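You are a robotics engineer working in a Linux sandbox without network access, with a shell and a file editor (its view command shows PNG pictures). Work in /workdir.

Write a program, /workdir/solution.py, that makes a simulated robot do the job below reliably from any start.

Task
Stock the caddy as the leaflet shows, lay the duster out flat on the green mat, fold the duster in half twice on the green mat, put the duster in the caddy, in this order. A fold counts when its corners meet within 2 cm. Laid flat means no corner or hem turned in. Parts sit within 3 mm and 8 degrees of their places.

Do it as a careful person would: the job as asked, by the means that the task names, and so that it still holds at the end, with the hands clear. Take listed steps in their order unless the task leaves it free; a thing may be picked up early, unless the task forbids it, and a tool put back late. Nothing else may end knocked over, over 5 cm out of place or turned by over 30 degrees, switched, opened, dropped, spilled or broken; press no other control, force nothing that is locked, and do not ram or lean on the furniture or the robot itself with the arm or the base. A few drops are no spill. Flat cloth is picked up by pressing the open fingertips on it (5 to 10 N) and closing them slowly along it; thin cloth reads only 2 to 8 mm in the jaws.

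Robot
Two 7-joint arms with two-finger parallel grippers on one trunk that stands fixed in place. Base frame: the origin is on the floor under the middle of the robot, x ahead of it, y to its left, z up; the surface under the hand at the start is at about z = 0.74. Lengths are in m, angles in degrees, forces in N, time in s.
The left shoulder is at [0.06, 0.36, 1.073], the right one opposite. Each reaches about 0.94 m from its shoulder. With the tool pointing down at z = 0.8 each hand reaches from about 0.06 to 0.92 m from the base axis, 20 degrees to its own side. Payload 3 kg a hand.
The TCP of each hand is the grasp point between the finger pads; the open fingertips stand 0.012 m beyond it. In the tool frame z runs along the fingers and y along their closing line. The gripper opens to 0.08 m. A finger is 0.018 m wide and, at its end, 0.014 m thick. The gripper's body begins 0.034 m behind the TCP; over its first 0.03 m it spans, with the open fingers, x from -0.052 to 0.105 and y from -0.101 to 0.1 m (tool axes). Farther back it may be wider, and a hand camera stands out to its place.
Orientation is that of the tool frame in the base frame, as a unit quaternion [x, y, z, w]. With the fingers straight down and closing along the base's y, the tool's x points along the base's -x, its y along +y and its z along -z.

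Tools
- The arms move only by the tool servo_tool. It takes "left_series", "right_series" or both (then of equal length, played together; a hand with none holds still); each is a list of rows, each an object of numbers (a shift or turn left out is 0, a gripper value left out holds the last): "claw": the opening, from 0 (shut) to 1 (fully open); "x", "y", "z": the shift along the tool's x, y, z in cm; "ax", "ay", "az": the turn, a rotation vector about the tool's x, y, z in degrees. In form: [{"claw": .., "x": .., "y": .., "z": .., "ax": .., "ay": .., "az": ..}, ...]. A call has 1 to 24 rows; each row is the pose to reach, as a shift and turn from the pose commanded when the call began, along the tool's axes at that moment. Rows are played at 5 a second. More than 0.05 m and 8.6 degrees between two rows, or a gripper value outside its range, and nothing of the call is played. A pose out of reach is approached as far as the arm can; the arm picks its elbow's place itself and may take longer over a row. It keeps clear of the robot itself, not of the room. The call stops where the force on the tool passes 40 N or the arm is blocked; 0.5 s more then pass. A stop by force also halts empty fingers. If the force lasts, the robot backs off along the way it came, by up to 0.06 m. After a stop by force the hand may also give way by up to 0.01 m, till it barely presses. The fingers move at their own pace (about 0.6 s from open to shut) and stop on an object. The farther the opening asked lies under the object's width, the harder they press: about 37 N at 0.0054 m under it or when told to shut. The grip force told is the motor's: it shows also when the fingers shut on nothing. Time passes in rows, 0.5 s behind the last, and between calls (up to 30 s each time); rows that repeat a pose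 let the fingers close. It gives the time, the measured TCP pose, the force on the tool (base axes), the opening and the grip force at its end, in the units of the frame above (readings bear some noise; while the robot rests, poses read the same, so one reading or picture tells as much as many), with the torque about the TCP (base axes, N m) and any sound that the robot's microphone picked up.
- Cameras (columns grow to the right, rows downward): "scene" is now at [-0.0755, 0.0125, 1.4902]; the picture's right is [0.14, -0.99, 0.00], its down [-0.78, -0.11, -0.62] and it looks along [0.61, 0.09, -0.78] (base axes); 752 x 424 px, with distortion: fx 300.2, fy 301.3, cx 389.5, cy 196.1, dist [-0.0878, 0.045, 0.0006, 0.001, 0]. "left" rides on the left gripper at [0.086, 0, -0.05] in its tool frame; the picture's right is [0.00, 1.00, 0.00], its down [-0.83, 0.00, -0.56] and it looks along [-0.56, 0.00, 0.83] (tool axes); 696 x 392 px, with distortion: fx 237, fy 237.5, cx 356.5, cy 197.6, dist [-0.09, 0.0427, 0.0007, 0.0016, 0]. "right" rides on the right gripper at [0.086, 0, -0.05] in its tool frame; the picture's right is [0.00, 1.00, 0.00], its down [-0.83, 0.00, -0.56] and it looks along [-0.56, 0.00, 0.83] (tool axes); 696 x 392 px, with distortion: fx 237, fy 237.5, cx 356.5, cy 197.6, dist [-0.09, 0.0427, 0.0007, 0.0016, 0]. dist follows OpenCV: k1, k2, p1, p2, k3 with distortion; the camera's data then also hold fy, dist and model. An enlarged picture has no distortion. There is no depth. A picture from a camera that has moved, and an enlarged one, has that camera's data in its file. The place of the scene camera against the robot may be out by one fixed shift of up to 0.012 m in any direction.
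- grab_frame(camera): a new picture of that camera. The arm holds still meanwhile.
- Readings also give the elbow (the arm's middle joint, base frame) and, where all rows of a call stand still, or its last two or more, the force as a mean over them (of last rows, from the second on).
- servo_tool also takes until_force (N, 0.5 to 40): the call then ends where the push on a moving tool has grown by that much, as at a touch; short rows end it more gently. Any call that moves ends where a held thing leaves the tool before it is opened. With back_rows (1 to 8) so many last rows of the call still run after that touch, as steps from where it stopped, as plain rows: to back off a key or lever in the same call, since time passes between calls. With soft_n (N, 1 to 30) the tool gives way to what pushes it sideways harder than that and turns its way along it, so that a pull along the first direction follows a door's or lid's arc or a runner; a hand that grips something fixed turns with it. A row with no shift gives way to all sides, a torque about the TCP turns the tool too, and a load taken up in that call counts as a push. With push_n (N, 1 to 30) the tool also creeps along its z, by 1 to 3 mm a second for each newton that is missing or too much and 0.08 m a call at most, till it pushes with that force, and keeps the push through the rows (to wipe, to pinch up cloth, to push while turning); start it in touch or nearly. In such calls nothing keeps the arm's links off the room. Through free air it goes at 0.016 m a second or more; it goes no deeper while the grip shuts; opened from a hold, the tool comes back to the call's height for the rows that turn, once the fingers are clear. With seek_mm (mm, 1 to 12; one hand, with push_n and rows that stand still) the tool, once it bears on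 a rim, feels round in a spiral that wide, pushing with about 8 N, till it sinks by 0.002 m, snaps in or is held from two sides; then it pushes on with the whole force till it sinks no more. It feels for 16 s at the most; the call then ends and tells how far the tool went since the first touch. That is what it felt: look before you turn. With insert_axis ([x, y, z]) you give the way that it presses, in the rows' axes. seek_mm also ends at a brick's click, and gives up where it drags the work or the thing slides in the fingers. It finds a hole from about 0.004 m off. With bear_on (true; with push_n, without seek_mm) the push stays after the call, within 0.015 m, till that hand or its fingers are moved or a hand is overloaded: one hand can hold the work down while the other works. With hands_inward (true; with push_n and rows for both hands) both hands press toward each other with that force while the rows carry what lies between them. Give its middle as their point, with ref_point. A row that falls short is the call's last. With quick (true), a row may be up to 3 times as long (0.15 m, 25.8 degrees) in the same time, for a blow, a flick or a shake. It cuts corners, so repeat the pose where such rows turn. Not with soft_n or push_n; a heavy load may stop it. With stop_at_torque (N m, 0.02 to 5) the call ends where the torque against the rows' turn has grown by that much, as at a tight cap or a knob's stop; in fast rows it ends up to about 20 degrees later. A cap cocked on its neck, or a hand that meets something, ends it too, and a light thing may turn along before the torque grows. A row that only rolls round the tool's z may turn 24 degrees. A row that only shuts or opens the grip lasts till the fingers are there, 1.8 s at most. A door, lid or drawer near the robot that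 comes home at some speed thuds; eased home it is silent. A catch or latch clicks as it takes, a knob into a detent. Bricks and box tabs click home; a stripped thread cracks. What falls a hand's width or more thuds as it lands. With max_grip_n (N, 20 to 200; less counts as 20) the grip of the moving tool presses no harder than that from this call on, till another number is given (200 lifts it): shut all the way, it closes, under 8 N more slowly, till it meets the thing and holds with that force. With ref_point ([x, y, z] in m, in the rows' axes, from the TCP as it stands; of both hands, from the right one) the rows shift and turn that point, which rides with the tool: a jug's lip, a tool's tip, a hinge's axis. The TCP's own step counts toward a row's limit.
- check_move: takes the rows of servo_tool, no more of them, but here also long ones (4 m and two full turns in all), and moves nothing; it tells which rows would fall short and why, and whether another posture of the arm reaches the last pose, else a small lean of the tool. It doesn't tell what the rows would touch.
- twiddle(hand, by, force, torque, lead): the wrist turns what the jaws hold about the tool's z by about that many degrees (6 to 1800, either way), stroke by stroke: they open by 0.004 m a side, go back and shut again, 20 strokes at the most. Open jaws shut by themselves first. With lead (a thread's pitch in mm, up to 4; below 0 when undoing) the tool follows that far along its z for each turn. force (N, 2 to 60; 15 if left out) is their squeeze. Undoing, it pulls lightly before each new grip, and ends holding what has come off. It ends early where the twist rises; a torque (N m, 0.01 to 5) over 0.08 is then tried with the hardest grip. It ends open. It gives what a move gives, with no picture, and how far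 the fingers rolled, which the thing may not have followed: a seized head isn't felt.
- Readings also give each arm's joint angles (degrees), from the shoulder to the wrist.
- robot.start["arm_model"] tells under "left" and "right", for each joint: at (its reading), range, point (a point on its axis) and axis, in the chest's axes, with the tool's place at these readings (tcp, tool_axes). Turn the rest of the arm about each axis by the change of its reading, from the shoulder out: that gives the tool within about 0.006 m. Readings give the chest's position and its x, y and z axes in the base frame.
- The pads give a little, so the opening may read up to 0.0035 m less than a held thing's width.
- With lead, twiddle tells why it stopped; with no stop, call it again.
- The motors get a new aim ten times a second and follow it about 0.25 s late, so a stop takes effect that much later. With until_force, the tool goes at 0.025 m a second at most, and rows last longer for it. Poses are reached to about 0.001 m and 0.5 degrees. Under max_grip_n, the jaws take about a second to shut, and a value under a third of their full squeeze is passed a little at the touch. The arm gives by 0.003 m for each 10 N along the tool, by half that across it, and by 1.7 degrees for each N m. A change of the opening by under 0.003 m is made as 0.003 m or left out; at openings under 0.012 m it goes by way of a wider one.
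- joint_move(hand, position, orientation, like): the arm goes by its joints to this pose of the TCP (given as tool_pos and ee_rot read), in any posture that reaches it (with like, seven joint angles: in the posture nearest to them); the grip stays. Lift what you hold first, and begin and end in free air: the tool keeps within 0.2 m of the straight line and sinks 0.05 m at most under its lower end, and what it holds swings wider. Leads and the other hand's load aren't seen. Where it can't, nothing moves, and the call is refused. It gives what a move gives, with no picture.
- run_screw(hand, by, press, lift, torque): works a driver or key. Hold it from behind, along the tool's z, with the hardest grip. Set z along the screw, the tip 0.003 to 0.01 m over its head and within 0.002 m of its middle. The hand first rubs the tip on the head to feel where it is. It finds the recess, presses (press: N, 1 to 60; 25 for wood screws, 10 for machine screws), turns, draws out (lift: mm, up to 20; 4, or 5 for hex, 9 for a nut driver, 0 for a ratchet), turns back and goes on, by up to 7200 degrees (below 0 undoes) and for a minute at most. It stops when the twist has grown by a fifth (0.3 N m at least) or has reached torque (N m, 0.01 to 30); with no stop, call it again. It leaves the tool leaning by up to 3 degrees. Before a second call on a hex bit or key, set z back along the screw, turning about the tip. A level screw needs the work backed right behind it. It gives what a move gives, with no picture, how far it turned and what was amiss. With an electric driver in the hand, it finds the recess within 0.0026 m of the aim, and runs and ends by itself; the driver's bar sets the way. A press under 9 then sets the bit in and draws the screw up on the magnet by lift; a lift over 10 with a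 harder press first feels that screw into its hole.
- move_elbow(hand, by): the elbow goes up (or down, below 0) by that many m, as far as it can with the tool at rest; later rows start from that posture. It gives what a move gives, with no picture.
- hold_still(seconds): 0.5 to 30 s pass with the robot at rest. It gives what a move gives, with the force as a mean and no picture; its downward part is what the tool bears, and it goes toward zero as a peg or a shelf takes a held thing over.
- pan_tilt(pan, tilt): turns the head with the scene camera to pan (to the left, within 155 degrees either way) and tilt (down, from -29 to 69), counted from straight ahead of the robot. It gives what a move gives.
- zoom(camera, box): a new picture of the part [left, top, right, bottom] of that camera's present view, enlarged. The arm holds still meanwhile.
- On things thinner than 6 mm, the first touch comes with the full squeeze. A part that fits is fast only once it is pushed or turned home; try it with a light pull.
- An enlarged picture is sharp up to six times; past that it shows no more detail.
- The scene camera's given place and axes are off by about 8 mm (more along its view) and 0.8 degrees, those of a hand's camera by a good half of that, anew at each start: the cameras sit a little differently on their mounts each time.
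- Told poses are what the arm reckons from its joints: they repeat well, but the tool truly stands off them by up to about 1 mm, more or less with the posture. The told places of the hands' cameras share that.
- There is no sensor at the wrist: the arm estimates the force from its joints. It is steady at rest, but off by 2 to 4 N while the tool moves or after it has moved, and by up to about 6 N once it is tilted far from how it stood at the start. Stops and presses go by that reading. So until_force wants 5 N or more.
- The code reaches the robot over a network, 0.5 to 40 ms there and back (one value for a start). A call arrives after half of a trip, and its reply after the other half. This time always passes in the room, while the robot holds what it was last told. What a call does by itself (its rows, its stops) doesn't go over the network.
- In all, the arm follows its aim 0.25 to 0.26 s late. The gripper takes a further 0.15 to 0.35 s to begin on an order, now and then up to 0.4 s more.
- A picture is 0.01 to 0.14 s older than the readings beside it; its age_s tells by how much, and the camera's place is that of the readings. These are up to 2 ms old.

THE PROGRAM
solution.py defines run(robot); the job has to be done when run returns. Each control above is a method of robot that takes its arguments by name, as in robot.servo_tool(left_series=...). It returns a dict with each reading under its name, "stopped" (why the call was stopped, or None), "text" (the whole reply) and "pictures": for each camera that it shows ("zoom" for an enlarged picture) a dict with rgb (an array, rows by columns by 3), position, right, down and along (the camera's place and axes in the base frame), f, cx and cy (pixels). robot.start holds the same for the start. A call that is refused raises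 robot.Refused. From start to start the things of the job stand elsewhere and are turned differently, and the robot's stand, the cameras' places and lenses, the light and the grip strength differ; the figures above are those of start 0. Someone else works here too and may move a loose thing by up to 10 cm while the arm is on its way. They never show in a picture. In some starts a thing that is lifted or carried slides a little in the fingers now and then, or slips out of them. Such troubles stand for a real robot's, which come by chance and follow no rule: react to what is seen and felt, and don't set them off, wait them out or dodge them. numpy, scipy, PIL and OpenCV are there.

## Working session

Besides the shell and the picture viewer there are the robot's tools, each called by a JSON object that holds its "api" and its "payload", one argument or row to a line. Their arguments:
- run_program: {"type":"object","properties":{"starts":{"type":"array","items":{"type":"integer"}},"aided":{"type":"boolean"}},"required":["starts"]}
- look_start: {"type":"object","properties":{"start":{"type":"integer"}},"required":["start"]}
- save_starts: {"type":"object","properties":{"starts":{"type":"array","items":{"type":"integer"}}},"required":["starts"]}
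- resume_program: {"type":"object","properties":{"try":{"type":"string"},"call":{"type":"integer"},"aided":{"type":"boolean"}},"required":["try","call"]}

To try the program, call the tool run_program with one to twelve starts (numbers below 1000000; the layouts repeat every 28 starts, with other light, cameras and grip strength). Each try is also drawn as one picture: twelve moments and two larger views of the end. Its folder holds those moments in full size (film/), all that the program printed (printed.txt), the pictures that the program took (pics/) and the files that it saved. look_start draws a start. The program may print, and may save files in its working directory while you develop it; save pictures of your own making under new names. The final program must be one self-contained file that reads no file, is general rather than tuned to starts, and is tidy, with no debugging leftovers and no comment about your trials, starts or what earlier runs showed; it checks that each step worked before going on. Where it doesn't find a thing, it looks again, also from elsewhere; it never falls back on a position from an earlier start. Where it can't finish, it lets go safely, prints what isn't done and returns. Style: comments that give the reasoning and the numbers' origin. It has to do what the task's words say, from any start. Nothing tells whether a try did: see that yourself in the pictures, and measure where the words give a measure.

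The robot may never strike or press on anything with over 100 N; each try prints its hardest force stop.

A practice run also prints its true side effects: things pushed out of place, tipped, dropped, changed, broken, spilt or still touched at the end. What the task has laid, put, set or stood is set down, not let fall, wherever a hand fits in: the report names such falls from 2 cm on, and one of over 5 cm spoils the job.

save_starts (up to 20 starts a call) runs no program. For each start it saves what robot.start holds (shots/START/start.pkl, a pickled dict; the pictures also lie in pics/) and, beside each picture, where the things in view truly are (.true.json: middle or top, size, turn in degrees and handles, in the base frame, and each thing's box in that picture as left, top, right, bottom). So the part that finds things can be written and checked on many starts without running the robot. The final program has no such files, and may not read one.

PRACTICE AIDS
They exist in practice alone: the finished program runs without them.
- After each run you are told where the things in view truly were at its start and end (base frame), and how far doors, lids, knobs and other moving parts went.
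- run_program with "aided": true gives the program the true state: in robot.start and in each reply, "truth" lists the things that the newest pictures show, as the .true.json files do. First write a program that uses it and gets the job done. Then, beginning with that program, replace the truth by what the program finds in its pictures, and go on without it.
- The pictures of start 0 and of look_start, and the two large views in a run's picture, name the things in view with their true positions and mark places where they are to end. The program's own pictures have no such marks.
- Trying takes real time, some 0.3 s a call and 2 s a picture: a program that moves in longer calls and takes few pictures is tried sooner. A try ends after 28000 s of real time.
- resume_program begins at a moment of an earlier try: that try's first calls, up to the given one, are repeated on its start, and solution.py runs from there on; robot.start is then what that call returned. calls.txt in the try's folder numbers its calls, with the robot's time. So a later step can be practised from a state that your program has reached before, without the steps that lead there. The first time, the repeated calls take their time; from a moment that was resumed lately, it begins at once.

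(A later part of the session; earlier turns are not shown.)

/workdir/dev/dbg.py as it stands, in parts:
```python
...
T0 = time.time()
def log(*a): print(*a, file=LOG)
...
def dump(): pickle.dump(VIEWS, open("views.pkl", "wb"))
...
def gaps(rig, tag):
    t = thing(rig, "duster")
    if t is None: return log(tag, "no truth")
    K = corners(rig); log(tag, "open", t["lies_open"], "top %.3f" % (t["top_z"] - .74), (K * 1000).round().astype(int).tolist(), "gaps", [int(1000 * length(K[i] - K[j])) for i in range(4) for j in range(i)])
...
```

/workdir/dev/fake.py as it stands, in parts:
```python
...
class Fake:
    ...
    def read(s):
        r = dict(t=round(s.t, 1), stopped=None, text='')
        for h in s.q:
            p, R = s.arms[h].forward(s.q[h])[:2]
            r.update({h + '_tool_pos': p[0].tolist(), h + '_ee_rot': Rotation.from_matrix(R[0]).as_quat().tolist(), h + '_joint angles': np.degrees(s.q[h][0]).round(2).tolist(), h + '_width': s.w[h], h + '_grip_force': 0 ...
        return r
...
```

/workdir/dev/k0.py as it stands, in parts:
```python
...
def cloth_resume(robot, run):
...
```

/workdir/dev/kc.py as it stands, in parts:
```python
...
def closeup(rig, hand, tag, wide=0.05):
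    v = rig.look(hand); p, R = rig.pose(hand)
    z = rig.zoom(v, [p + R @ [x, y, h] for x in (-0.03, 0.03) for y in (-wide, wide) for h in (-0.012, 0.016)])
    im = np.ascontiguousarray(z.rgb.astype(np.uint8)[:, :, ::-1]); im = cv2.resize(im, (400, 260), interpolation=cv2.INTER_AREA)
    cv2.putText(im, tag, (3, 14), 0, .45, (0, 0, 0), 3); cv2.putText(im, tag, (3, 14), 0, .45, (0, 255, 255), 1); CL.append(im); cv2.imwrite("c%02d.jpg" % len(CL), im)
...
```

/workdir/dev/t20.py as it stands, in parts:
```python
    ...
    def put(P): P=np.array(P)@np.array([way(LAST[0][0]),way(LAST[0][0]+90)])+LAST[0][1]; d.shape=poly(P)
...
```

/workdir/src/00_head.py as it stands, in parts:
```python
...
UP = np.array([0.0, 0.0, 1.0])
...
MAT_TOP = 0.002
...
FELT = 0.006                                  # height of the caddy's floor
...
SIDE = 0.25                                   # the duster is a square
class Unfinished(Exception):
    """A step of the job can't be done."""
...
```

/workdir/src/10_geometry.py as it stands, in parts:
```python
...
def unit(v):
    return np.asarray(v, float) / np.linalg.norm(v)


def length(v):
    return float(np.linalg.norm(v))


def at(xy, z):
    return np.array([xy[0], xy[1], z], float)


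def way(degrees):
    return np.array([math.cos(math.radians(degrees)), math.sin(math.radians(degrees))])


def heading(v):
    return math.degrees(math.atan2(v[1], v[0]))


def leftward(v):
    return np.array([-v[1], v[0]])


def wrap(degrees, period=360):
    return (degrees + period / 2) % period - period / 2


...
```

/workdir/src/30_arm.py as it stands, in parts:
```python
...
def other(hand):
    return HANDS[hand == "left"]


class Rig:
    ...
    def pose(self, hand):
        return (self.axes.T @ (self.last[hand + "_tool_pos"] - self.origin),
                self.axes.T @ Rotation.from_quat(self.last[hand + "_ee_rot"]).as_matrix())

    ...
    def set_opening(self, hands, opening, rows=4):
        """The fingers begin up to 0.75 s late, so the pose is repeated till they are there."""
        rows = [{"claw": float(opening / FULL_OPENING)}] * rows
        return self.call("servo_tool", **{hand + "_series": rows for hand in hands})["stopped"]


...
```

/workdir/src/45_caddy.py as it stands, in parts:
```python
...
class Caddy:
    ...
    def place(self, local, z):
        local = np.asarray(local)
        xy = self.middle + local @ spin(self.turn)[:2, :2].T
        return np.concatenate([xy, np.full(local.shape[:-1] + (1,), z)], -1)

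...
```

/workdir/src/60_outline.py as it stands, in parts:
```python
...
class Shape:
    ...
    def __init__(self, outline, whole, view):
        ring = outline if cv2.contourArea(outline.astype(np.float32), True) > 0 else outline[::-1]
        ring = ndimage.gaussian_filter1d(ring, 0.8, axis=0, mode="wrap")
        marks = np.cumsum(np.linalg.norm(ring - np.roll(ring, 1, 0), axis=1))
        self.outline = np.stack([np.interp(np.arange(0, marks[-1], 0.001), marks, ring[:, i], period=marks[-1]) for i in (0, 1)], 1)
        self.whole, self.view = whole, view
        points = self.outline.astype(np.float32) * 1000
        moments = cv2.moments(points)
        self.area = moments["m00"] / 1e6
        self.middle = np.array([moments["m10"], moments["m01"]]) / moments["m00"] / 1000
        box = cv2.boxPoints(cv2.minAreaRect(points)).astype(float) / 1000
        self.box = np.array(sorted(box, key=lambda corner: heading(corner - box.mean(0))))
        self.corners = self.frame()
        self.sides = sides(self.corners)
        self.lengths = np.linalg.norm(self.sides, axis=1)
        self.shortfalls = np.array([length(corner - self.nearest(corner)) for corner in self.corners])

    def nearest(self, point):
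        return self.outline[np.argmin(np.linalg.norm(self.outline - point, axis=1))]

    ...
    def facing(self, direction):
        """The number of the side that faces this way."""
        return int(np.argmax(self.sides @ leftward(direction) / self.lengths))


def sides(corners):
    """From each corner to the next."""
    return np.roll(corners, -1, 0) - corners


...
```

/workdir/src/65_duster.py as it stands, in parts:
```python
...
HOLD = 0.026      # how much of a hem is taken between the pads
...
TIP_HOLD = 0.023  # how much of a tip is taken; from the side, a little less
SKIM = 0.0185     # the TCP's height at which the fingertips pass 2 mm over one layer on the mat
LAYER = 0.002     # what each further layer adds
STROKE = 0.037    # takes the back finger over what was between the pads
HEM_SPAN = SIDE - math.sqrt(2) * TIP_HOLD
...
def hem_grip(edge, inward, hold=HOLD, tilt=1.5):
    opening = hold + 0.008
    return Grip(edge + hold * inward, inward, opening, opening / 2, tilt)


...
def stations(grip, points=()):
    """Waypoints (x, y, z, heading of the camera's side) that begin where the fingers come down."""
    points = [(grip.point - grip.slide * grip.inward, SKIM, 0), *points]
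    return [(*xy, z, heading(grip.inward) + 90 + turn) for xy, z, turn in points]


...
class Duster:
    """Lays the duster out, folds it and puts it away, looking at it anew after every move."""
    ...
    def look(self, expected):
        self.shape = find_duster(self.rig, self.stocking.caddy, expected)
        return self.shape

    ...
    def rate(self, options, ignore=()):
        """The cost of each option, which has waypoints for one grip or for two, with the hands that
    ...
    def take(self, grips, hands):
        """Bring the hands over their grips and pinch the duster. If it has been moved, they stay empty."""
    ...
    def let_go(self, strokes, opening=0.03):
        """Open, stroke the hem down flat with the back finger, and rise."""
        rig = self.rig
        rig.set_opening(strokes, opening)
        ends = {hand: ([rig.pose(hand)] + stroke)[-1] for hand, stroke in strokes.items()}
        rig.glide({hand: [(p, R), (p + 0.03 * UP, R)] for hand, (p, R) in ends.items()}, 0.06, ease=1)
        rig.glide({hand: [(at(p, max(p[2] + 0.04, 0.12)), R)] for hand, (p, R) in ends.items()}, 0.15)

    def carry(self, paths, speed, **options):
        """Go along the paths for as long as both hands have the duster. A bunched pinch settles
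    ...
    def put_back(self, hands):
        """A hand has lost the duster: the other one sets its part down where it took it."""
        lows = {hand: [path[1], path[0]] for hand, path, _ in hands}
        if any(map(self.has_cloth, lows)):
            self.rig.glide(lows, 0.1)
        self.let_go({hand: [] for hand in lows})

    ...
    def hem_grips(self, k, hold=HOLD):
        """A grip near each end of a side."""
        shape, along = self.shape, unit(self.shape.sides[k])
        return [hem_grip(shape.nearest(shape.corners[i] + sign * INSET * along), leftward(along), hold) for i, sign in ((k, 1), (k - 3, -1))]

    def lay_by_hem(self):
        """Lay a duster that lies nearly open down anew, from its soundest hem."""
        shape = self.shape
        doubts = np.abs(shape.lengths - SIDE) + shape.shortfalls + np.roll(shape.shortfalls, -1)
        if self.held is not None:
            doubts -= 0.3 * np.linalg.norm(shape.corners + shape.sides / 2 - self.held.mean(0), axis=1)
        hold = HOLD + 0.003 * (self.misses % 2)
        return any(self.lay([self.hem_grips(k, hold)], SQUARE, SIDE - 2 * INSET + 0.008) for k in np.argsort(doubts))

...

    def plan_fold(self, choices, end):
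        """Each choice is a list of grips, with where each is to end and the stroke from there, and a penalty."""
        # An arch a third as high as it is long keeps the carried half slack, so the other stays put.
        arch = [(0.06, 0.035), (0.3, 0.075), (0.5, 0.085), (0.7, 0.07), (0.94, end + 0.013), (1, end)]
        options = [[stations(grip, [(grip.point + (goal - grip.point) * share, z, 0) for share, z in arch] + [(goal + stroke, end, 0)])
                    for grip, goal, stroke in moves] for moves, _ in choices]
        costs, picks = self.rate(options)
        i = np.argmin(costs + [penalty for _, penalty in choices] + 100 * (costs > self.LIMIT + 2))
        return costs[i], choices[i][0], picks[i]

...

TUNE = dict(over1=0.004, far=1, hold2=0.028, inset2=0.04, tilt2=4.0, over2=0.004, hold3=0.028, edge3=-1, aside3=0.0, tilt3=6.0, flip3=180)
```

```bash
cd /workdir && for f in dev/dbg.py dev/k0.py dev/k2.py dev/k7.py dev/k8.py dev/kc.py dev/variants.txt dev/zv.py dev/t20.py mk.sh; do echo "=== $f"; cat $f; done; ls
```

```text
=== dev/dbg.py

# ======================================================================= development only
import pickle, time
np.set_printoptions(precision=4, suppress=True, linewidth=200)
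LOG = open("log.txt", "w", buffering=1)
T0 = time.time()
def log(*a): print(*a, file=LOG)
_call = Rig.call
def call(self, name, **k):
    r = _call(self, name, **k)
    self.n = getattr(self, "n", 0) + 1
    if r.get("truth"): self.truth = r["truth"]
    if r.get("stopped") or "short" in r.get("text", ""):
        log("   call", self.n, name, "|", " ".join(l for l in r.get("text", r["stopped"]).split("\n") if not l.startswith(("left_", "right_", "t:", "chest", "head", "left joints", "right joints", "stops so")))[:150], [(h, (self.pose(h)[0] * 1000).round().tolist(), self.force(h).round().tolist()) for h in HANDS if h + "_series" in k])
    return r
Rig.call = call
VIEWS = []
_view = Rig.view
def view(self, camera, picture):
    v = _view(self, camera, picture)
    VIEWS.append(dict(camera=camera, picture=picture, origin=self.origin.copy(), axes=self.axes.copy(), mounts=dict(self.mounts), grey=self.greys[camera],
                      truth=getattr(self, "truth", None), last={k: x for k, x in self.last.items() if k not in ("pictures", "truth", "text")}, tag=getattr(self, "tag", "")))
    return v
Rig.view = view
def dump(): pickle.dump(VIEWS, open("views.pkl", "wb"))
def thing(rig, n):
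    for t in getattr(rig, "truth", None) or []:
        if t["name"] == n: return t
def T(rig, p): return (np.array(p) - rig.origin) @ rig.axes
def corners(rig): return T(rig, thing(rig, "duster")["own_corners"])
def gaps(rig, tag):
    t = thing(rig, "duster")
    if t is None: return log(tag, "no truth")
    K = corners(rig); log(tag, "open", t["lies_open"], "top %.3f" % (t["top_z"] - .74), (K * 1000).round().astype(int).tolist(), "gaps", [int(1000 * length(K[i] - K[j])) for i in range(4) for j in range(i)])
def state(rig, h, tag=""):
    L = rig.last; log(tag, "t", L["t"], "real %.0f" % (time.time() - T0), h, rig.pose(h)[0], "F", rig.force(h).round(1), "w", L[h + "_width"], "g", L[h + "_grip_force"], "q", L[h + "_joint angles"])
def resumed(robot, start):
    s0 = pickle.load(open("/workdir/shots/%d/start.pkl" % (start % 28), "rb"))
    if "arm_model" not in robot.start:
        r = robot.hold_still(seconds=0.5)
        class Wrap:
            def __getattr__(s, n): return getattr(robot, n)
        w = Wrap(); w.start = dict(r, arm_model=s0["arm_model"], pictures=s0["pictures"]); return w
    return robot
=== dev/k0.py
# cloth-only development: the caddy is not stocked, but the planner treats it as stocked
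SHOTS = []
def tile(im, tag):
    s = min(300 / im.shape[1], 300 / im.shape[0]); im = cv2.resize(im, None, fx=s, fy=s, interpolation=cv2.INTER_AREA)
    cv2.putText(im, tag, (3, 14), 0, .45, (0, 0, 0), 3); cv2.putText(im, tag, (3, 14), 0, .45, (0, 255, 255), 1); SHOTS.append(im)
    cv2.imwrite("t%02d.jpg" % len(SHOTS), im); return im
def marks(im, P, col, r=2, text=None):
    for k, p in enumerate(P):
        u = (int((0.25 - (p[1] - CEN[1]) ) * 600), int((0.25 - (p[0] - CEN[0])) * 600)); cv2.circle(im, u, r, col, -1 if r < 4 else 1)
        if text: cv2.putText(im, str(k), (u[0] + 4, u[1] - 3), 0, .4, col, 1)
CEN = [0.06, 0.0]
_shape_in = shape_in
LAST = {}
def shape_in(view, *a):
    LAST["view"] = view; return _shape_in(view, *a)
_look = Duster.look
def look(self, expected):
    rig = self.rig; rig.tag = "top"; s = _look(self, expected); rig.tag = ""; VIEWS[-1]["held"] = self.held
    CEN[:] = [0.05, 0.0] if s.middle[1] < 0.2 and s.middle[0] < 0.2 else s.middle
    rgb, seen = LAST["view"].colours(level_grid(CEN, 0.25, 0.004, 1 / 600)); im = np.ascontiguousarray((rgb * seen[..., None]).astype(np.uint8)[::-1, ::-1, ::-1])
    t = thing(rig, "duster"); LAST["K"] = corners(rig) if t else None
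    if t: marks(im, corners(rig), (255, 0, 0), 2, True)
    log("%6.1f" % rig.last["t"], "call", rig.n, "LOOK area %.3f" % (s.area / SIDE ** 2), "mid", (s.middle * 1000).round(), "sides", (s.lengths * 1000).round(), "short", (s.shortfalls * 1000).round(), "real %.0f" % (time.time() - T0))
    gaps(rig, "        truth")
    LAST["im"] = tile(im, "%d c%d a%.2f o%s" % (len(SHOTS) + 1, rig.n, s.area / SIDE ** 2, t and t["lies_open"])); return s
Duster.look = look
_take = Duster.take
def take(self, grips, hands):
    for g, (h, _, _) in zip(grips, hands): marks(LAST["im"], [g.point], (0, 0, 255) if h == "right" else (0, 255, 0), 5)
    cv2.imwrite("t%02d.jpg" % len(SHOTS), LAST["im"])
    r = _take(self, grips, hands); rig = self.rig
    log("%6.1f" % rig.last["t"], "call", rig.n, "take", r, [(h, (g.point * 1000).round().tolist(), "slide" if g.slide else "tip", round(rig.opening(h) * 1000, 1)) for g, (h, _, _) in zip(grips, hands)]); return r
Duster.take = take
_pl = Duster.plan_lay
def pl(self, grips, outcome, span):
    t = time.process_time(); r = _pl(self, grips, outcome, span)
    if r[0] < 1e9 or len(grips) == 2: log("        plan", len(grips), "span %.3f->%.3f" % (length(grips[0].point - grips[-1].point), span), "KITE" if outcome is KITE else "TRI" if outcome is TRIANGLE else "SQUARE", "cost %.1f" % r[0], r[1] and (r[1][0], r[1][2].round(3).tolist(), round(float(r[1][3]), 1)), "cpu %.1f" % (time.process_time() - t))
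    return r
Duster.plan_lay = pl
_pf = Duster.plan_fold
def pf(self, *a):
    r = _pf(self, *a); log("        plan fold cost %.1f" % r[0], [(h, (path[0][0][:2]*1000).round().tolist(), (path[-2][0][:2]*1000).round().tolist()) for h, path, _ in r[2]]); return r
Duster.plan_fold = pf
_lg = Duster.let_go
def lg(self, strokes, *a):
    log("        let go", "span %.3f" % length(self.rig.pose("left")[0] - self.rig.pose("right")[0]) if len(strokes) == 2 else "", [(h, round(self.rig.opening(h) * 1000, 1), (self.rig.pose(h)[0] * 1000).round().tolist()) for h in strokes]); return _lg(self, strokes, *a)
Duster.let_go = lg
_pinch = Duster.pinch
def pinch(self, hand, grip, low):
    r = _pinch(self, hand, grip, low); rig = self.rig
    log("        pinch", hand, r, "w %.1f z %.1f" % (1000 * rig.opening(hand), 1000 * rig.pose(hand)[0][2]), "F", rig.force(hand).round(), "open %.0f" % (1000 * grip.opening)); return r
Duster.pinch = pinch
def cloth_setup(robot):
    rig = Rig(robot); find_table(rig)
    hand = min(HANDS, key=lambda h: length(rig.arms[h].shoulder[:2] - [0.05, 0.33])); rig.park(other(hand))
    views = calibrate(rig, hand, True); log("fine", rig.origin, heading(rig.axes[:, 0]), rig.mounts[hand])
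    s = Stocking(rig, hand); s.seated = list(PARTS); s.set_caddy(caddy_in(views) or Caddy([0.01, 0.306], 0)); v = look_from(rig, [hand], [0.15, 0.3, 0], 0.42); lf = leaflet_in(views + [v]); log("leaflet", lf and lf.centre); rig.solids["leaflet"] = lf or rig.solids["leaflet"]
    rig.solids["unseen"] = block([0.15, 0.47], [0.2, 0.56], 0.1)
    rig.park(hand); calibrate(rig, other(hand), False); log("second", rig.mounts[other(hand)])
    pickle.dump(dict(origin=rig.origin, axes=rig.axes, mounts=rig.mounts, greys=rig.greys, caddy=(s.caddy.middle, s.caddy.turn), leaflet=vars(rig.solids['leaflet']), hand=hand, start={k: v for k, v in robot.start.items() if k != "pictures"}), open("setup.pkl", "wb"))
    return rig, s
def cloth_resume(robot, run):
    d = pickle.load(open("/workdir/runs/%s/setup.pkl" % run, "rb")); r = robot.hold_still(seconds=0.5)
    class Wrap:
        def __getattr__(s, n): return getattr(robot, n)
    w = Wrap(); w.start = dict(r, arm_model=d["start"]["arm_model"]); rig = Rig(w); rig.n = 1
    rig.set_frame(d["origin"], d["axes"]); rig.mounts, rig.greys = d["mounts"], d["greys"]; keep_out(rig)
    s = Stocking(rig, d["hand"]); s.seated = list(PARTS); s.set_caddy(Caddy(*d["caddy"])); rig.solids["unseen"] = block([0.15, 0.47], [0.2, 0.56], 0.1)
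    rig.solids["leaflet"] = Solid(**d["leaflet"]); pickle.dump(d, open("setup.pkl", "wb"))
    return rig, s

_c3 = Rig.call
def c3(self, name, **k):
    r = _c3(self, name, **k)
    if "meet the other arm" in r.get("text", ""): log("        model gap %.3f" % arms_apart(*(self.arms[h].balls(self.joints(h)) for h in HANDS))[0], [((self.pose(h)[0] * 1000).round().tolist(), self.last[h + "_joint angles"]) for h in HANDS])
    return r
Rig.call = c3
_tips = Shape.tips
def tips(self, held):
    out = _tips(self, held); K = LAST.get("K")
    if K is not None: log("        tips", [((t.point * 1000).round().astype(int).tolist(), round(float(t.chance), 2), "c%d:%d" % (np.argmin(np.linalg.norm(K[:, :2] - t.point, axis=1)), 1000 * np.linalg.norm(K[:, :2] - t.point, axis=1).min())) for t in sorted(out, key=lambda t: -t.chance)[:5]])
    return out
Shape.tips = tips
=== dev/k2.py
_tips = Shape.tips
def tips(self, held):
    out = _tips(self, held); K = LAST["K"]
    if K is not None: log("        tips", [((t.point * 1000).round().astype(int).tolist(), round(float(t.chance), 2), "c%d:%d" % (np.argmin(np.linalg.norm(K[:, :2] - t.point, axis=1)), 1000 * np.linalg.norm(K[:, :2] - t.point, axis=1).min())) for t in sorted(out, key=lambda t: -t.chance)[:5]])
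    return out
Shape.tips = tips
_c3 = Rig.call
def c3(self, name, **k):
    if name == "joint_move": q0 = self.last[k["hand"] + "_joint angles"]
    r = _c3(self, name, **k)
    if name == "joint_move": log("        joint_move", k["hand"], q0, "->", self.last[k["hand"] + "_joint angles"], r.get("stopped"))
    return r
Rig.call = c3
def run(robot):
    try:
        rig, s = cloth_setup(robot); d = Duster(rig, s); d.look([0.28, -0.02])
        for _ in range(9):
            if d.lies_flat(): break
            d.spread()
        if d.lies_flat():
            log("FLAT"); d.fold_first(); log("FOLD1"); d.fold_second(); log("FOLD2")
    except Unfinished as e: log("UNFINISHED", e); print(e)
    finally: dump(); log("real %.0f" % (time.time() - T0))
=== dev/k7.py
def run(robot):
    try:
        rig, s = cloth_resume(robot, "032_start14"); d = Duster(rig, s); d.look([0, 0]); d.held = np.array([[-0.1, -0.1], [-0.1, 0.1]])
        log("flat?", d.lies_open(), d.lies_flat())
        if d.fold_first():
            log("FOLD1")
            if d.fold_second(): log("FOLD2"); d.stow(); log("STOWED")
    except Unfinished as e: log("UNFINISHED", e); print(e)
    finally: dump(); log("real %.0f" % (time.time() - T0))
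=== dev/k8.py
import os
def variant():
    for i in range(1000):
        try: os.mkdir("/workdir/ctr/%d" % i); return i
        except FileExistsError: pass
def mid_fold(d, arch, hold=0.026, over=0.0, bias=0.0, end=SKIM + 3 * LAYER, tilt=4.0):
    shape = d.shape; hems = shape.facing(d.folds[0]); options = []
    for k in (hems - 1, hems - 3):
        k %= 4; inward = leftward(unit(shape.sides[k])); a = shape.corners[k] + shape.sides[k] / 2 + bias * d.folds[0]; b = shape.corners[k - 2] + shape.sides[k - 2] / 2 + bias * d.folds[0]
        grip = hem_grip(shape.nearest(a), inward, hold, tilt); goal = b - (hold - over) * unit(b - a)
        options.append((inward[1], grip, [stations(grip, [(grip.point + (goal - grip.point) * share, z, 0) for share, z in arch + [(1, end)]] + [(goal + (hold + 0.011) * unit(b - a), end, 0)])]))
    _, grip, option = min(options, key=lambda o: o[0]); cost, picks = d.rate([option]); (hand, path, _), = picks[0]
    if d.take([grip], picks[0]):
        rig = d.rig
        for i in range(1, len(path) - 1):
            pass
        d.carry({hand: path[1:-1]}, 0.1, ease=4); closeup(rig, hand, "end", 0.09); d.let_go({hand: path[-1:]}); d.folds.append(grip.inward)
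    d.look(shape.middle)
def hang_lay(d, grip, direction, turn, centre, hold):
    rig = d.rig; low = SKIM + 3 * LAYER; end = centre + (SIDE / 4 - hold) * way(direction); shift = grip.inward * (1 if grip.slide else 0)
    steps = [(grip.point + 0.01 * shift, 0.05, 0), (grip.point + 0.05 * shift, 0.13, 0), (grip.point + 0.06 * shift, 0.17, 0)]
    steps += [(end - before * way(direction), z, turn) for before, z in ((0.16, 0.17), (0.16, 0.135), (0.12, 0.11), (0.035, low + 0.02), (0.015, low), (0, low), (-0.035, low))]
    cost, picks = d.rate([[stations(grip, steps)]]); (hand, path, _), = picks[0]; log("hang cost", cost)
    if d.take([grip], picks[0]):
        d.carry({hand: path[1:5]}, 0.1, ease=4, rest=4); closeup(rig, hand, "hang", 0.09); d.carry({hand: path[5:-1]}, 0.07, ease=3); d.let_go({hand: path[-1:]})
    d.look(centre)
def ridge_fold(d):
    shape = d.shape; k = shape.facing(d.folds[0]); along = unit(shape.sides[k]); along *= np.sign(along[1])
    hang_lay(d, Grip(shape.corners.mean(0), along, 0.04), heading(along), 0, np.array([0.0, 0.0]), 0.02); d.folds.append(-along)
def spine_lay(d, flip, hold=0.028):
    shape = d.shape; k = shape.facing(-d.folds[1]); inward = leftward(unit(shape.sides[k]))
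    hang_lay(d, hem_grip(shape.nearest(shape.corners[k] + shape.sides[k] / 2), inward, hold, 6), heading(inward) + (0 if flip else 180), 0, np.array([0.0, 0.0]), hold)
    if flip: d.folds[1] = -d.folds[1]
HIGH = [(0.06, 0.035), (0.3, 0.075), (0.5, 0.085), (0.7, 0.07), (0.94, 0.037)]
LOW = [(0.06, 0.033), (0.3, 0.045), (0.5, 0.045), (0.7, 0.042), (0.94, 0.033)]
TALL = [(0.04, 0.04), (0.25, 0.09), (0.5, 0.11), (0.75, 0.09), (0.96, 0.045)]
def run(robot):
    try:
        V = variant(); rig, s = cloth_resume(robot, "032_start14"); d = Duster(rig, s); d.look([-0.06, 0.02]); d.folds = [way(168)]; log("VARIANT", V); print("variant", V)
        exec(open("/workdir/dev/variants.txt").read().split("\n")[V])
    except Unfinished as e: log("UNFINISHED", e); print(e)
    finally: dump(); log("real %.0f" % (time.time() - T0))
=== dev/kc.py
CL = []
def closeup(rig, hand, tag, wide=0.05):
    v = rig.look(hand); p, R = rig.pose(hand)
    z = rig.zoom(v, [p + R @ [x, y, h] for x in (-0.03, 0.03) for y in (-wide, wide) for h in (-0.012, 0.016)])
    im = np.ascontiguousarray(z.rgb.astype(np.uint8)[:, :, ::-1]); im = cv2.resize(im, (400, 260), interpolation=cv2.INTER_AREA)
    cv2.putText(im, tag, (3, 14), 0, .45, (0, 0, 0), 3); cv2.putText(im, tag, (3, 14), 0, .45, (0, 255, 255), 1); CL.append(im); cv2.imwrite("c%02d.jpg" % len(CL), im)
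def both(rig, tag, hands=HANDS):
    for h in hands: closeup(rig, h, h[0] + " " + tag + " w%.1f z%.1f" % (1000 * rig.opening(h), 1000 * rig.pose(h)[0][2]))
    gaps(rig, "   " + tag + " " + str([(rig.pose(h)[0] * 1000).round().astype(int).tolist() for h in hands]))
def far_grips(d, hold=HOLD, inset=INSET, tilt=1.5):
    shape = d.shape; sides = shape.sides(); k = int(np.argmax([(shape.corners[i] + shape.corners[i - 3])[0] for i in range(4)])); along = unit(sides[k])
    return [hem_grip(shape.nearest(shape.corners[i] + sign * inset * along), leftward(along), hold, tilt) for i, sign in ((k, 1), (k - 3, -1))]
=== dev/variants.txt
mid_fold(d, HIGH); spine_lay(d, False)
mid_fold(d, LOW); spine_lay(d, True)
ridge_fold(d); spine_lay(d, False)
=== dev/zv.py
exec(open('/workdir/dev/offline.py').read())
# enlarged top views (with true corners) of the LOOKs of some runs: zv.py size first:last run...
W=int(sys.argv[1]); sl=slice(*[int(x) if x else None for x in sys.argv[2].split(':')]); ims=[]; rows=[]
for run in sys.argv[3:]:
    V=[d for d in load(run) if 'held' in d][sl]; row=[]
    for d in V:
        t=[t for t in d['truth'] or [] if t['name']=='duster']; v=mkview(d)
        K=(np.array(t[0]['own_corners'])-d['origin'])@d['axes']; c=(np.array(t[0].get('middle') or t[0].get('center') or t[0].get('centre'))-d['origin'])@d['axes']; h=0.17 if t[0]['lies_open']>0.33 else 0.11
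        im=bgr(v.colours(level_grid(c[:2],h,0.006,2*h/W))[0][::-1,::-1])[:W,:W].copy()
        for i,k in enumerate(K): 
            u=(int((h-(k[1]-c[1]))/(2*h)*W),int((h-(k[0]-c[0]))/(2*h)*W)); cv2.circle(im,u,2,(255,0,0),-1); cv2.putText(im,str(i),(u[0]+3,u[1]-3),0,.35,(255,0,0),1)
        g=sorted(int(1000*length(K[i]-K[j])) for i in range(4) for j in range(i))
        row.append(label(im,'%s %.2f %s'%(run[9:],t[0]['lies_open'],g[:2] if t[0]['lies_open']>0.33 else g[-1])))
    rows.append(row)
n=max(map(len,rows)); per=max(1,1700//(W*n))
sheet([r[i] if i<len(r) else np.zeros((W,W,3),np.uint8) for r in rows for i in range(n)],n*per)
=== dev/t20.py
exec(open('/workdir/dev/t21.py').read().split("if __name__")[0])
LEAF={0:(.278,-2),2:(.236,-5),8:(.222,-3),7:(.264,-1),14:(.266,0),15:(.28,-3),23:(.262,-1),4:(.276,-1),22:(.236,-3),19:(.23,4),1:(.238,3),3:(.248,0)}
def poly(P):
    P=np.array(P,float); return Shape(np.concatenate([np.linspace(P[i-1],P[i],int(length(P[i]-P[i-1])*1000),endpoint=False) for i in range(len(P))]),True,None)
def setup2(n):
    F,rig,s=setup(n); x,t=LEAF[n]; axes=spin(t)@spin(20,[0,1,0])
    rig.solids['leaflet']=Solid([x,0.29,0]+axes@[0.03,0,0.142],[0.03,0.24,0.145],axes); return F,rig,s
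for n in map(int,sys.argv[1:]):
    F,rig,s=setup2(n); d=Duster(rig,s)
    d.look=lambda e: None; d.unmoved=lambda *a: True; d.has_cloth=lambda h: True
    _c=d.plan_lay; LAST=[None]; rig.n=0; os.chdir('/tmp')
    if hasattr(S,'LAST'): S.LAST.update(im=np.zeros((300,300,3),np.uint8),K=np.random.rand(4,3))
    def ch(g,o,sp):
        t=time.time(); r=_c(g,o,sp); LAST[0]=r[1] or LAST[0]
        print('   plan',o.hang,'cost %.1f'%r[0],r[1] and (r[1][0],r[1][2].round(3).tolist(),round(float(r[1][3]),1)),[(h,(path[0][0][:2]*1000).round().tolist(),round(heading(path[0][1][:,0])),(path[-2][0][:2]*1000).round().tolist()) for h,path,q in r[2] or []],'%.1fs'%(time.time()-t)); return r
    d.plan_lay=ch; print(n)
    _f=d.plan_fold
    def pf(*a):
        r=_f(*a); print('   fold cost %.1f'%r[0],[(h,(path[0][0][:2]*1000).round().tolist(),round(heading(path[0][1][:,0])),(path[-2][0][:2]*1000).round().tolist()) for h,path,q in r[2]]); return r
    d.plan_fold=pf
    def put(P): P=np.array(P)@np.array([way(LAST[0][0]),way(LAST[0][0]+90)])+LAST[0][1]; d.shape=poly(P)
    try:
        SQ=np.array(SQUARE.outline)[[0,1,3,2]]
        d.shape=poly([[.2,-.02],[.25,-.1],[.38,-.08],[.33,.04]]); d.spread()
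        put([(0.023, 0), (-0.1,0.03),(-0.25, 0.07), (-0.325, 0), (-0.26, -0.06)]); d.spread()
        put([(0,-.175),(0,.175),(-.175,0)]); d.spread()
        put(SQ); d.spread(); put(SQ); print('  sq',d.lies_flat()); d.smooth(0); d.smooth(2); d.fold_first()
        put(np.maximum(SQ,[HOLD-SIDE/2,-1])); d.fold_second(); put(np.maximum(SQ,[HOLD-SIDE/2,0])); _r=d.rate; d.rate=lambda *a:(lambda r:(print('   stow',r[0].round(1)),r)[1])(_r(*a)); d.stow(); print('  t',F.t,F.short[:5])
    except Unfinished as e: print(e)
=== mk.sh
#!/bin/bash
# usage: mk.sh [dev files...]  -> solution.py
cd /workdir; cat src/*.py "$@" > solution.py && python3 -m pyflakes solution.py 2>/dev/null | head; python3 -c "import ast;ast.parse(open('solution.py').read())"
ctr
dev
layouts.txt
mk.sh
mont.py
pics
runs
shots
solution.py
src
src_bak_035
start0
view
```

```bash
cd /workdir && grep -n "SKIM\|def pinch" -A0 src_bak_035/65_duster.py | head -30; sed -n '/def pinch/,/def let_go/p' src_bak_035/65_duster.py; grep -h "pinch" runs/035_start*/log.txt | awk '{print $5, $7, $8,$9,$10,$11,$12,$13}' | head -40; ls runs | tail -8
```

```text
12:SKIM = 0.0175     # the TCP's height at which the fingertips pass just over one layer on the mat
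--
50:    points = [(grip.point - grip.slide * grip.inward, SKIM, 0), *points]
--
60:    top, low = max(hang + 0.045, 0.31), SKIM if outcome is SQUARE else SKIM + 0.003
--
165:    def pinch(self, hand, grip, low):
--
322:        return self.fold(choices, SKIM + 0.0015)
--
331:        return self.fold(choices, SKIM + 0.0035)
    def pinch(self, hand, grip, low):
        """Press the open fingertips on the cloth and close them slowly. The arm gives by 3 mm for
        10 N, so it is sent some 2 mm deeper than the cloth lies."""
        rig = self.rig
        touched = rig.glide({hand: [low]}, 0.02, ease=1, until_force=8)
        p, R = rig.pose(hand)
        p, slide = p - (0.0025 if touched else 0.0037) * UP, at(grip.slide * grip.inward, 0)
        rows = [(p, R, grip.opening)] * 3 + [(p + slide * k / 3, R, grip.opening) for k in (1, 2, 3) if grip.slide]
        rows += [(p + slide, R, grip.opening * k / 5) for k in (4, 3, 2, 1, 0, 0, 0, 0)]
        rig.play({hand: rows})
        rig.set_opening([hand], 0, 3)
        return self.has_cloth(hand)

    def take(self, grips, hands):
        """Bring the hands over their grips and pinch the duster. If it has been moved, they stay empty."""
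        rig, low = self.rig, {}
        for grip, (hand, path, _) in zip(grips, hands):
            rise = (grip.opening / 2 + 0.014) * math.sin(math.radians(grip.tilt))
            if (np.abs(path[0][0][:2]) > MAT_HALF + 0.01).any():
                rise -= MAT_TOP
            low[hand] = path[0][0] + rise * UP, spin(-grip.tilt, at(leftward(grip.inward), 0)) @ path[0][1]
        # Each hand comes in by itself, well apart from the other; the last stretch they go together.
        middle = np.mean([p for p, _ in low.values()], 0)
        for grip, (hand, _, posture) in list(zip(grips, hands)) * 2:
            goal = low[hand][0] + (0.04 * unit(low[hand][0] - middle) if len(grips) == 2 else 0) + 0.11 * UP, low[hand][1]
            if not rig.reached(hand, goal, 0.03):
                rig.travel(hand, goal, posture, opening=grip.opening)
                if len(grips) == 2:
                    rig.straighten(hand, 0.3)
        rig.glide({hand: [(p + 0.065 * UP, R)] for hand, (p, R) in low.items()}, 0.15)
        if not all(rig.reached(hand, (p + 0.065 * UP, R)) for hand, (p, R) in low.items()):
            self.misses += 1
            return False
        rig.glide({hand: [(p + 0.015 * UP, R)] for hand, (p, R) in low.items()}, 0.1, ease=1)
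        if all(self.pinch(hand, grip, low[hand]) for hand, grip in zip(low, grips)) and all(map(self.has_cloth, low)):
            self.misses = 0
            return True
        self.misses += 1
        self.let_go({hand: [] for hand in low})
        return False

    def let_go(self, strokes, opening=0.03):
7.8 14.8 F [1. 0. 4.] open 28
1.8 15.8 F [ 1. -1. 3.] open
2.1 15.9 F [0. 2. 1.] open 31
1.6 15.5 F [1. 2. 2.] open 31
1.6 16.8 F [-2. 0. 0.] open 28
1.6 15.2 F [ 1. -1. 3.] open
0.0 15.3 F [-0. 0. 2.] open 28
1.6 15.5 F [ 1. -0. 2.] open
7.1 16.2 F [2. 2. 3.] open 28
0.0 15.6 F [2. 2. 3.] open 31
1.6 15.7 F [-1. 1. 1.] open 37
2.1 15.7 F [-0. 0. 4.] open 36
7.8 15.7 F [2. 0. 1.] open 31
1.6 15.4 F [ 1. -1. 1.] open
1.8 15.5 F [1. 0. 2.] open 34
1.8 15.1 F [-0. -0. 2.] open 34
2.1 15.2 F [-1. 1. 2.] open 34
2.1 15.4 F [-0. -0. 0.] open 34
7.8 15.0 F [ 1. -0. 2.] open
2.1 15.1 F [ 0. -2. 1.] open
2.1 15.4 F [ 1. -0. 3.] open
2.1 15.2 F [-1. -1. 0.] open 34
1.8 14.9 F [1. 1. 2.] open 34
1.8 15.2 F [ 1. -1. 1.] open
1.9 14.2 F [-0. -2. 4.] open 31
1.1 15.9 F [ 1. -2. 0.] open
1.9 15.5 F [1. 1. 2.] open 31
0.0 16.0 F [-1. -2. 3.] open 31
1.9 16.0 F [ 2. -3. 4.] open
1.9 15.7 F [1. 1. 5.] open 37
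1.5 15.6 F [ 0. -1. 7.] open
0.0 15.6 F [ 1. -1. -1.] open
7.6 15.7 F [-1. -3. 2.] open 34
1.9 15.4 F [ 2. -1. 2.] open
1.9 20.9 F [-0. 0. -2.] open 28
1.9 15.8 F [-1. -2. 0.] open 28
1.9 15.4 F [-1. -3. 6.] open 34
1.9 15.2 F [ 1. -1. 1.] open
1.9 15.4 F [-1. -5. 7.] open 34
1.5 15.6 F [1. 1. 1.] open 34
035_start6
035_start7
035_start9
036_start14
037_start14
038_start14
039_start14
040_start14
```

```bash
cd /workdir && for r in 037 038 039 040; do echo == $r; grep -h "pinch\|truth\|VARIANT\|let go" runs/${r}_start14/log.txt | cut -c1-210; done
```

```text
== 037
        truth open 0.36 top 0.058 [[237, -14, 1], [185, -65, 12], [393, -110, 1], [316, 15, 2]] gaps [73, 183, 213, 84, 153, 146]
VARIANT 0
        truth open 0.36 top 0.058 [[237, -14, 1], [185, -65, 12], [393, -110, 1], [316, 15, 2]] gaps [73, 183, 213, 84, 153, 146]
== 038
        truth open 0.5 top 0.018 [[-95, 153, 7], [-138, -94, 8], [-135, -98, 17], [-97, 143, 3]] gaps [250, 254, 10, 10, 240, 244]
VARIANT 0
        pinch right True w 2.1 z 16.8 F [-0.  3. -1.] open 34
        let go  [('right', 2.1, [-77.0, -81.0, 24.0])]
        truth open 0.28 top 0.030 [[-140, 35, 8], [-137, -90, 6], [-146, -86, 9], [-118, -60, 21]] gaps [125, 121, 10, 98, 38, 40]
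        pinch left True w 1.9 z 18.4 F [ 1. -0.  0.] open 36
        let go  [('left', 1.9, [15.0, 32.0, 25.0])]
        truth open 0.31 top 0.050 [[-57, 24, 3], [-12, -76, 2], [-82, -97, 8], [-84, -88, 3]] gaps [109, 123, 73, 115, 72, 10]
== 039
        truth open 0.5 top 0.018 [[-95, 153, 7], [-138, -94, 8], [-135, -98, 17], [-97, 143, 3]] gaps [250, 254, 10, 10, 240, 244]
VARIANT 1
        pinch right True w 3.0 z 17.5 F [ 0. -0.  2.] open 34
        let go  [('right', 3.2, [-77.0, -80.0, 24.0])]
        truth open 0.27 top 0.034 [[-122, -120, 6], [-138, -85, 4], [-141, -93, 11], [-125, -121, 15]] gaps [38, 33, 11, 9, 39, 32]
        pinch left True w 8.2 z 19.6 F [ 2. -1.  3.] open 36
        let go  [('left', 2.7, [-4.0, -33.0, 26.0])]
        truth open 0.26 top 0.028 [[-25, 42, 13], [-46, 49, 13], [-54, 51, 3], [-10, 64, 3]] gaps [22, 31, 12, 27, 39, 44]
== 040
        truth open 0.5 top 0.018 [[-95, 153, 7], [-138, -94, 8], [-135, -98, 17], [-97, 143, 3]] gaps [250, 254, 10, 10, 240, 244]
VARIANT 2
        pinch left True w 1.8 z 15.8 F [ 2. -1.  2.] open 40
        let go  [('left', 1.8, [5.0, 43.0, 24.0])]
        truth open 0.29 top 0.053 [[14, -18, 4], [-12, -106, 10], [-86, -46, 14], [-66, -49, 12]] gaps [91, 104, 95, 86, 78, 20]
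        pinch left True w 1.8 z 18.8 F [2. 0. 0.] open 36
        let go  [('left', 1.8, [21.0, 27.0, 25.0])]
        truth open 0.23 top 0.052 [[8, -14, 6], [0, -97, 10], [-86, -29, 4], [-69, -36, 12]] gaps [83, 95, 109, 80, 92, 20]
```

```bash
cd /workdir && python3 - <<'E'
import re
s=open('src/65_duster.py').read()
s=s.replace('''SKIM = 0.0185     # the TCP's height at which the fingertips pass 2 mm over one layer on the mat
''','''SKIM = 0.0185     # the TCP's height at which the fingertips pass 2 mm over one layer on the mat
PRESS = 0.0136    # and the one at which they press on it with 7 N, the arm giving by 2 mm
''')
s=s.replace('''        """Press the open fingertips on the cloth and close them slowly. The arm gives by 3 mm for
        10 N, so it is sent some 2 mm deeper than the cloth lies."""''','''        """Press the open fingertips on the cloth, or on a heap of it, and close them slowly."""''')
s=s.replace("p - (0.0025 if touched else 0.0037) * UP","p - (0.0025 if touched else SKIM - PRESS - TUNE['deep']) * UP")
a=s.index("    def plan_fold"); b=s.index("TUNE = dict")
s=s[:a]+'''    def plan_fold(self, choices, arch):
        """Each choice is a list of grips, with where each is to end and the stroke from there, and a penalty."""
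        options = [[stations(grip, [(grip.point + (goal - grip.point) * share, z, 0) for share, z in arch] + [(goal + stroke[:2], arch[-1][1] + stroke[2], 0)])
                    for grip, goal, stroke in moves] for moves, _ in choices]
        costs, picks = self.rate(options)
        i = np.argmin(costs + [penalty for _, penalty in choices] + 100 * (costs > self.LIMIT + 2))
        return costs[i], choices[i][0], picks[i]

    def fold(self, choices, arch):
        """Make the fold that comes easiest. False if the duster has only been pinched in vain or put back."""
        cost, moves, hands = self.plan_fold(choices, arch)
        if cost > self.LIMIT + 2:
            return False
        done = self.take([grip for grip, _, _ in moves], hands)
        if done and self.carry({hand: path[1:-1] for hand, path, _ in hands}, 0.1, ease=4):
            self.let_go({hand: path[-1:] for hand, path, _ in hands}, TUNE["open"])
            self.folds.append(moves[0][0].inward)
        elif done:
            self.put_back(hands)
            done = False
        self.look(self.shape.middle)
        return done

    def fold_first(self):
        """Both hands carry one hem over onto the one across from it."""
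        shape, choices = self.shape, []
        for k in range(4):
            along = -unit(shape.sides[k - 2])
            grips, middle = self.hem_grips(k), shape.middles[k - 2] - (HOLD - TUNE["over1"]) * leftward(along)
            half = length(grips[1].point - grips[0].point) / 2
            moves = [(grip, middle + sign * half * along, at(STROKE * leftward(along) + sign * 0.02 * along, TUNE["up1"])) for grip, sign in zip(grips, (-1, 1))]
            choices.append((moves, 3 * abs(along[0]) + (0 if self.held is None else TUNE["far"] * (2 - 8 * length(shape.middles[k] - self.held.mean(0))))))
        # An arch a third as high as it is long keeps the carried half slack, so the other stays put.
        return self.fold(choices, [(0.06, 0.035), (0.3, 0.075), (0.5, 0.085), (0.7, 0.07), (0.94, SKIM + LAYER + 0.013), (1, SKIM + LAYER)])

    def fold_second(self):
        """One hand carries a short edge, both layers of it, over onto the other. It stays low, so that
        the ends of the edge rest on the lower half and don't hang down and turn in."""
        shape, choices, hold = self.shape, [], TUNE["hold2"]
        hems = shape.facing(self.folds[0])
        for k in ((hems + 1) % 4, (hems + 3) % 4):
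            start, end = (shape.middles[i] + TUNE["bias2"] * self.folds[0] for i in (k, k - 2))
            inward, onward = leftward(unit(shape.sides[k])), unit(end - start)
            grip = hem_grip(shape.nearest(start), inward, hold, TUNE["tilt2"])
            choices.append(([(grip, end - (hold - TUNE["over2"]) * onward, at(TUNE["stroke2"] * onward, TUNE["up2"]))], 2 + 2 * inward[1]))
        top = TUNE["top2"]
        return self.fold(choices, [(0.06, 0.033), (0.3, top), (0.5, top), (0.7, top - 0.003), (0.94, 0.033), (1, SKIM + 3 * LAYER)])

    # Putting it away.

    def stow(self):
        """Take the folded duster by the middle of its last fold and draw it over the rim into the tray.

        It stays low and trails behind the hand, so that all its layers keep their places."""
        rig, shape, caddy, hold = self.rig, self.shape, self.stocking.caddy, TUNE["hold3"]
        k = shape.facing(-self.folds[1])
        inward = leftward(unit(shape.sides[k]))
        grip = hem_grip(shape.nearest(shape.middles[k] + TUNE["aside3"] * self.folds[0]), inward, hold, TUNE["tilt3"])
        onward, low, top = way(caddy.turn + 90), SKIM + FELT - MAT_TOP + 3 * LAYER, TUNE["top3"]
        end = caddy.place(caddy.TRAY_MIDDLE, 0)[:2] + (SIDE / 4 - hold + 0.008) * onward
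        # A Bezier curve that leaves the way the fold faces and meets the rim squarely.
        knots = np.array([grip.point, grip.point - 0.06 * inward, end - 0.2 * onward, end - 0.13 * onward])
        steps = [(grip.point - 0.004 * inward, 0.032, 0)]
        for t in (0.2, 0.4, 0.6, 0.8, 1):
            lead = [(1 - t) ** 2, 2 * t * (1 - t), t * t] @ np.diff(knots, axis=0)
            xy = [(1 - t) ** 3, 3 * t * (1 - t) ** 2, 3 * t * t * (1 - t), t ** 3] @ knots
            steps.append((xy, top if (end - xy) @ onward < 0.24 else 0.038, wrap(heading(lead) - heading(-inward))))
        steps += [(end + beyond * onward, z, steps[-1][2]) for beyond, z in ((-0.09, top - 0.005), (-0.03, low + 0.008), (0, low), (TUNE["stroke3"], low + TUNE["up3"]))]
        costs, picks = self.rate([[stations(grip, steps)]], ["tray"])
        if costs[0] > self.LIMIT + 2:
            raise Unfinished("the hands can't get into the tray")
        (hand, path, _), = picks[0]
        if self.take([grip], picks[0]):
            self.carry({hand: path[1:-1]}, 0.07, ease=4)
            self.let_go({hand: path[-1:]}, TUNE["open3"])
        self.look(rig.pose(hand)[0][:2])


TUNE = dict(deep=0.0, open=0.03, over1=0.0, up1=0.0, far=1, hold2=0.026, bias2=0.0, tilt2=1.5, over2=0.0, stroke2=0.037, up2=0.006, top2=0.045,
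            hold3=0.026, aside3=0.0, tilt3=1.5, top3=0.055, stroke3=0.0, up3=0.004, open3=0.03)
'''
open('src/65_duster.py','w').write(s)
s=open('src/60_outline.py').read()
s=s.replace('''        self.lengths = np.linalg.norm(self.sides, axis=1)
''','''        self.middles = self.corners + self.sides / 2
        self.lengths = np.linalg.norm(self.sides, axis=1)
''')
open('src/60_outline.py','w').write(s)
s=open('src/65_duster.py').read()
s=s.replace("shape.corners + shape.sides / 2 - self.held","shape.middles - self.held")
open('src/65_duster.py','w').write(s)
E
cat > dev/k8.py <<'E'
import os
def variant():
    for i in range(1000):
        try: os.mkdir("/workdir/ctr/%d" % i); return i
        except FileExistsError: pass
_lg2 = Duster.let_go
def lg2(self, strokes, *a):
    if CLOSE and len(strokes) == 1:
        hand = next(iter(strokes)); closeup(self.rig, hand, "end", 0.09); gaps(self.rig, "        held")
        self.rig.set_opening(strokes, a[0] if a else 0.03); closeup(self.rig, hand, "open", 0.09); gaps(self.rig, "        open")
    return _lg2(self, strokes, *a)
Duster.let_go = lg2
CLOSE = True
def run(robot):
    try:
        V = variant(); rig, s = cloth_resume(robot, "032_start14"); d = Duster(rig, s); d.look([-0.06, 0.02]); d.folds = [way(168)]
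        line = open("/workdir/dev/variants.txt").read().split("\n")[V]; log("VARIANT", V, line); print("variant", V)
        TUNE.update(eval("dict(%s)" % line))
        if d.fold_second(): d.stow()
    except Unfinished as e: log("UNFINISHED", e); print(e)
    finally: dump(); log("real %.0f" % (time.time() - T0))
E
cat > dev/variants.txt <<'E'
stroke2=0.037
stroke2=0.0, open=0.06, bias2=0.012, stroke3=0.03
E
rm -rf ctr/*; ./mk.sh dev/dbg.py dev/k0.py dev/kc.py dev/k8.py; python3 dev/t20.py 0 14 4 23 2>&1 | cut -c1-220
```

```text
0
   plan 0.33 cost 0.0 (150, [0.0, 0.0], 0.0) [('right', [208.0, -22.0], -108, [-130.0, 75.0])] 2.3s
Traceback (most recent call last):
  File "/workdir/dev/t20.py", line 24, in <module>
    d.shape=poly([[.2,-.02],[.25,-.1],[.38,-.08],[.33,.04]]); d.spread()
                                                              ~~~~~~~~^^
  File "/workdir/solution.py", line 1825, in spread
    if self.lay([[options[i] for options, i in zip(grips, picked)] for picked in ways], outcome, 0.0 if outcome is KITE else DIAGONAL_SPAN + 0.015):
       ~~~~~~~~^^^^^^^^^^^^^^^^^^^^^^^^^^^^^^^^^^^^^^^^^^^^^^^^^^^^^^^^^^^^^^^^^^^^^^^^^^^^^^^^^^^^^^^^^^^^^^^^^^^^^^^^^^^^^^^^^^^^^^^^^^^^^^^^^^^^
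  File "/workdir/solution.py", line 1775, in lay
    self.let_go(stretch(-1, None, slack))
    ~~~~~~~~~~~^^^^^^^^^^^^^^^^^^^^^^^^^^
  File "/workdir/solution.py", line 2068, in lg2
    hand = next(iter(strokes)); closeup(self.rig, hand, "end", 0.09); gaps(self.rig, "        held")
                                ~~~~~~~^^^^^^^^^^^^^^^^^^^^^^^^^^^^^
  File "/workdir/solution.py", line 2050, in closeup
    v = rig.look(hand); p, R = rig.pose(hand)
  File "/workdir/solution.py", line 382, in look
    return self.view(camera, self.call("grab_frame", camera=camera)["pictures"][camera])
                             ~~~~~~~~~^^^^^^^^^^^^^^^^^^^^^^^^^^^^^
  File "/workdir/solution.py", line 2038, in c3
    r = _c3(self, name, **k)
  File "/workdir/solution.py", line 1930, in call
    r = _call(self, name, **k)
  File "/workdir/solution.py", line 351, in call
    reply = getattr(self.robot, name)(**arguments)
            ~~~~~~~^^^^^^^^^^^^^^^^^^
AttributeError: 'Fake' object has no attribute 'grab_frame'
```

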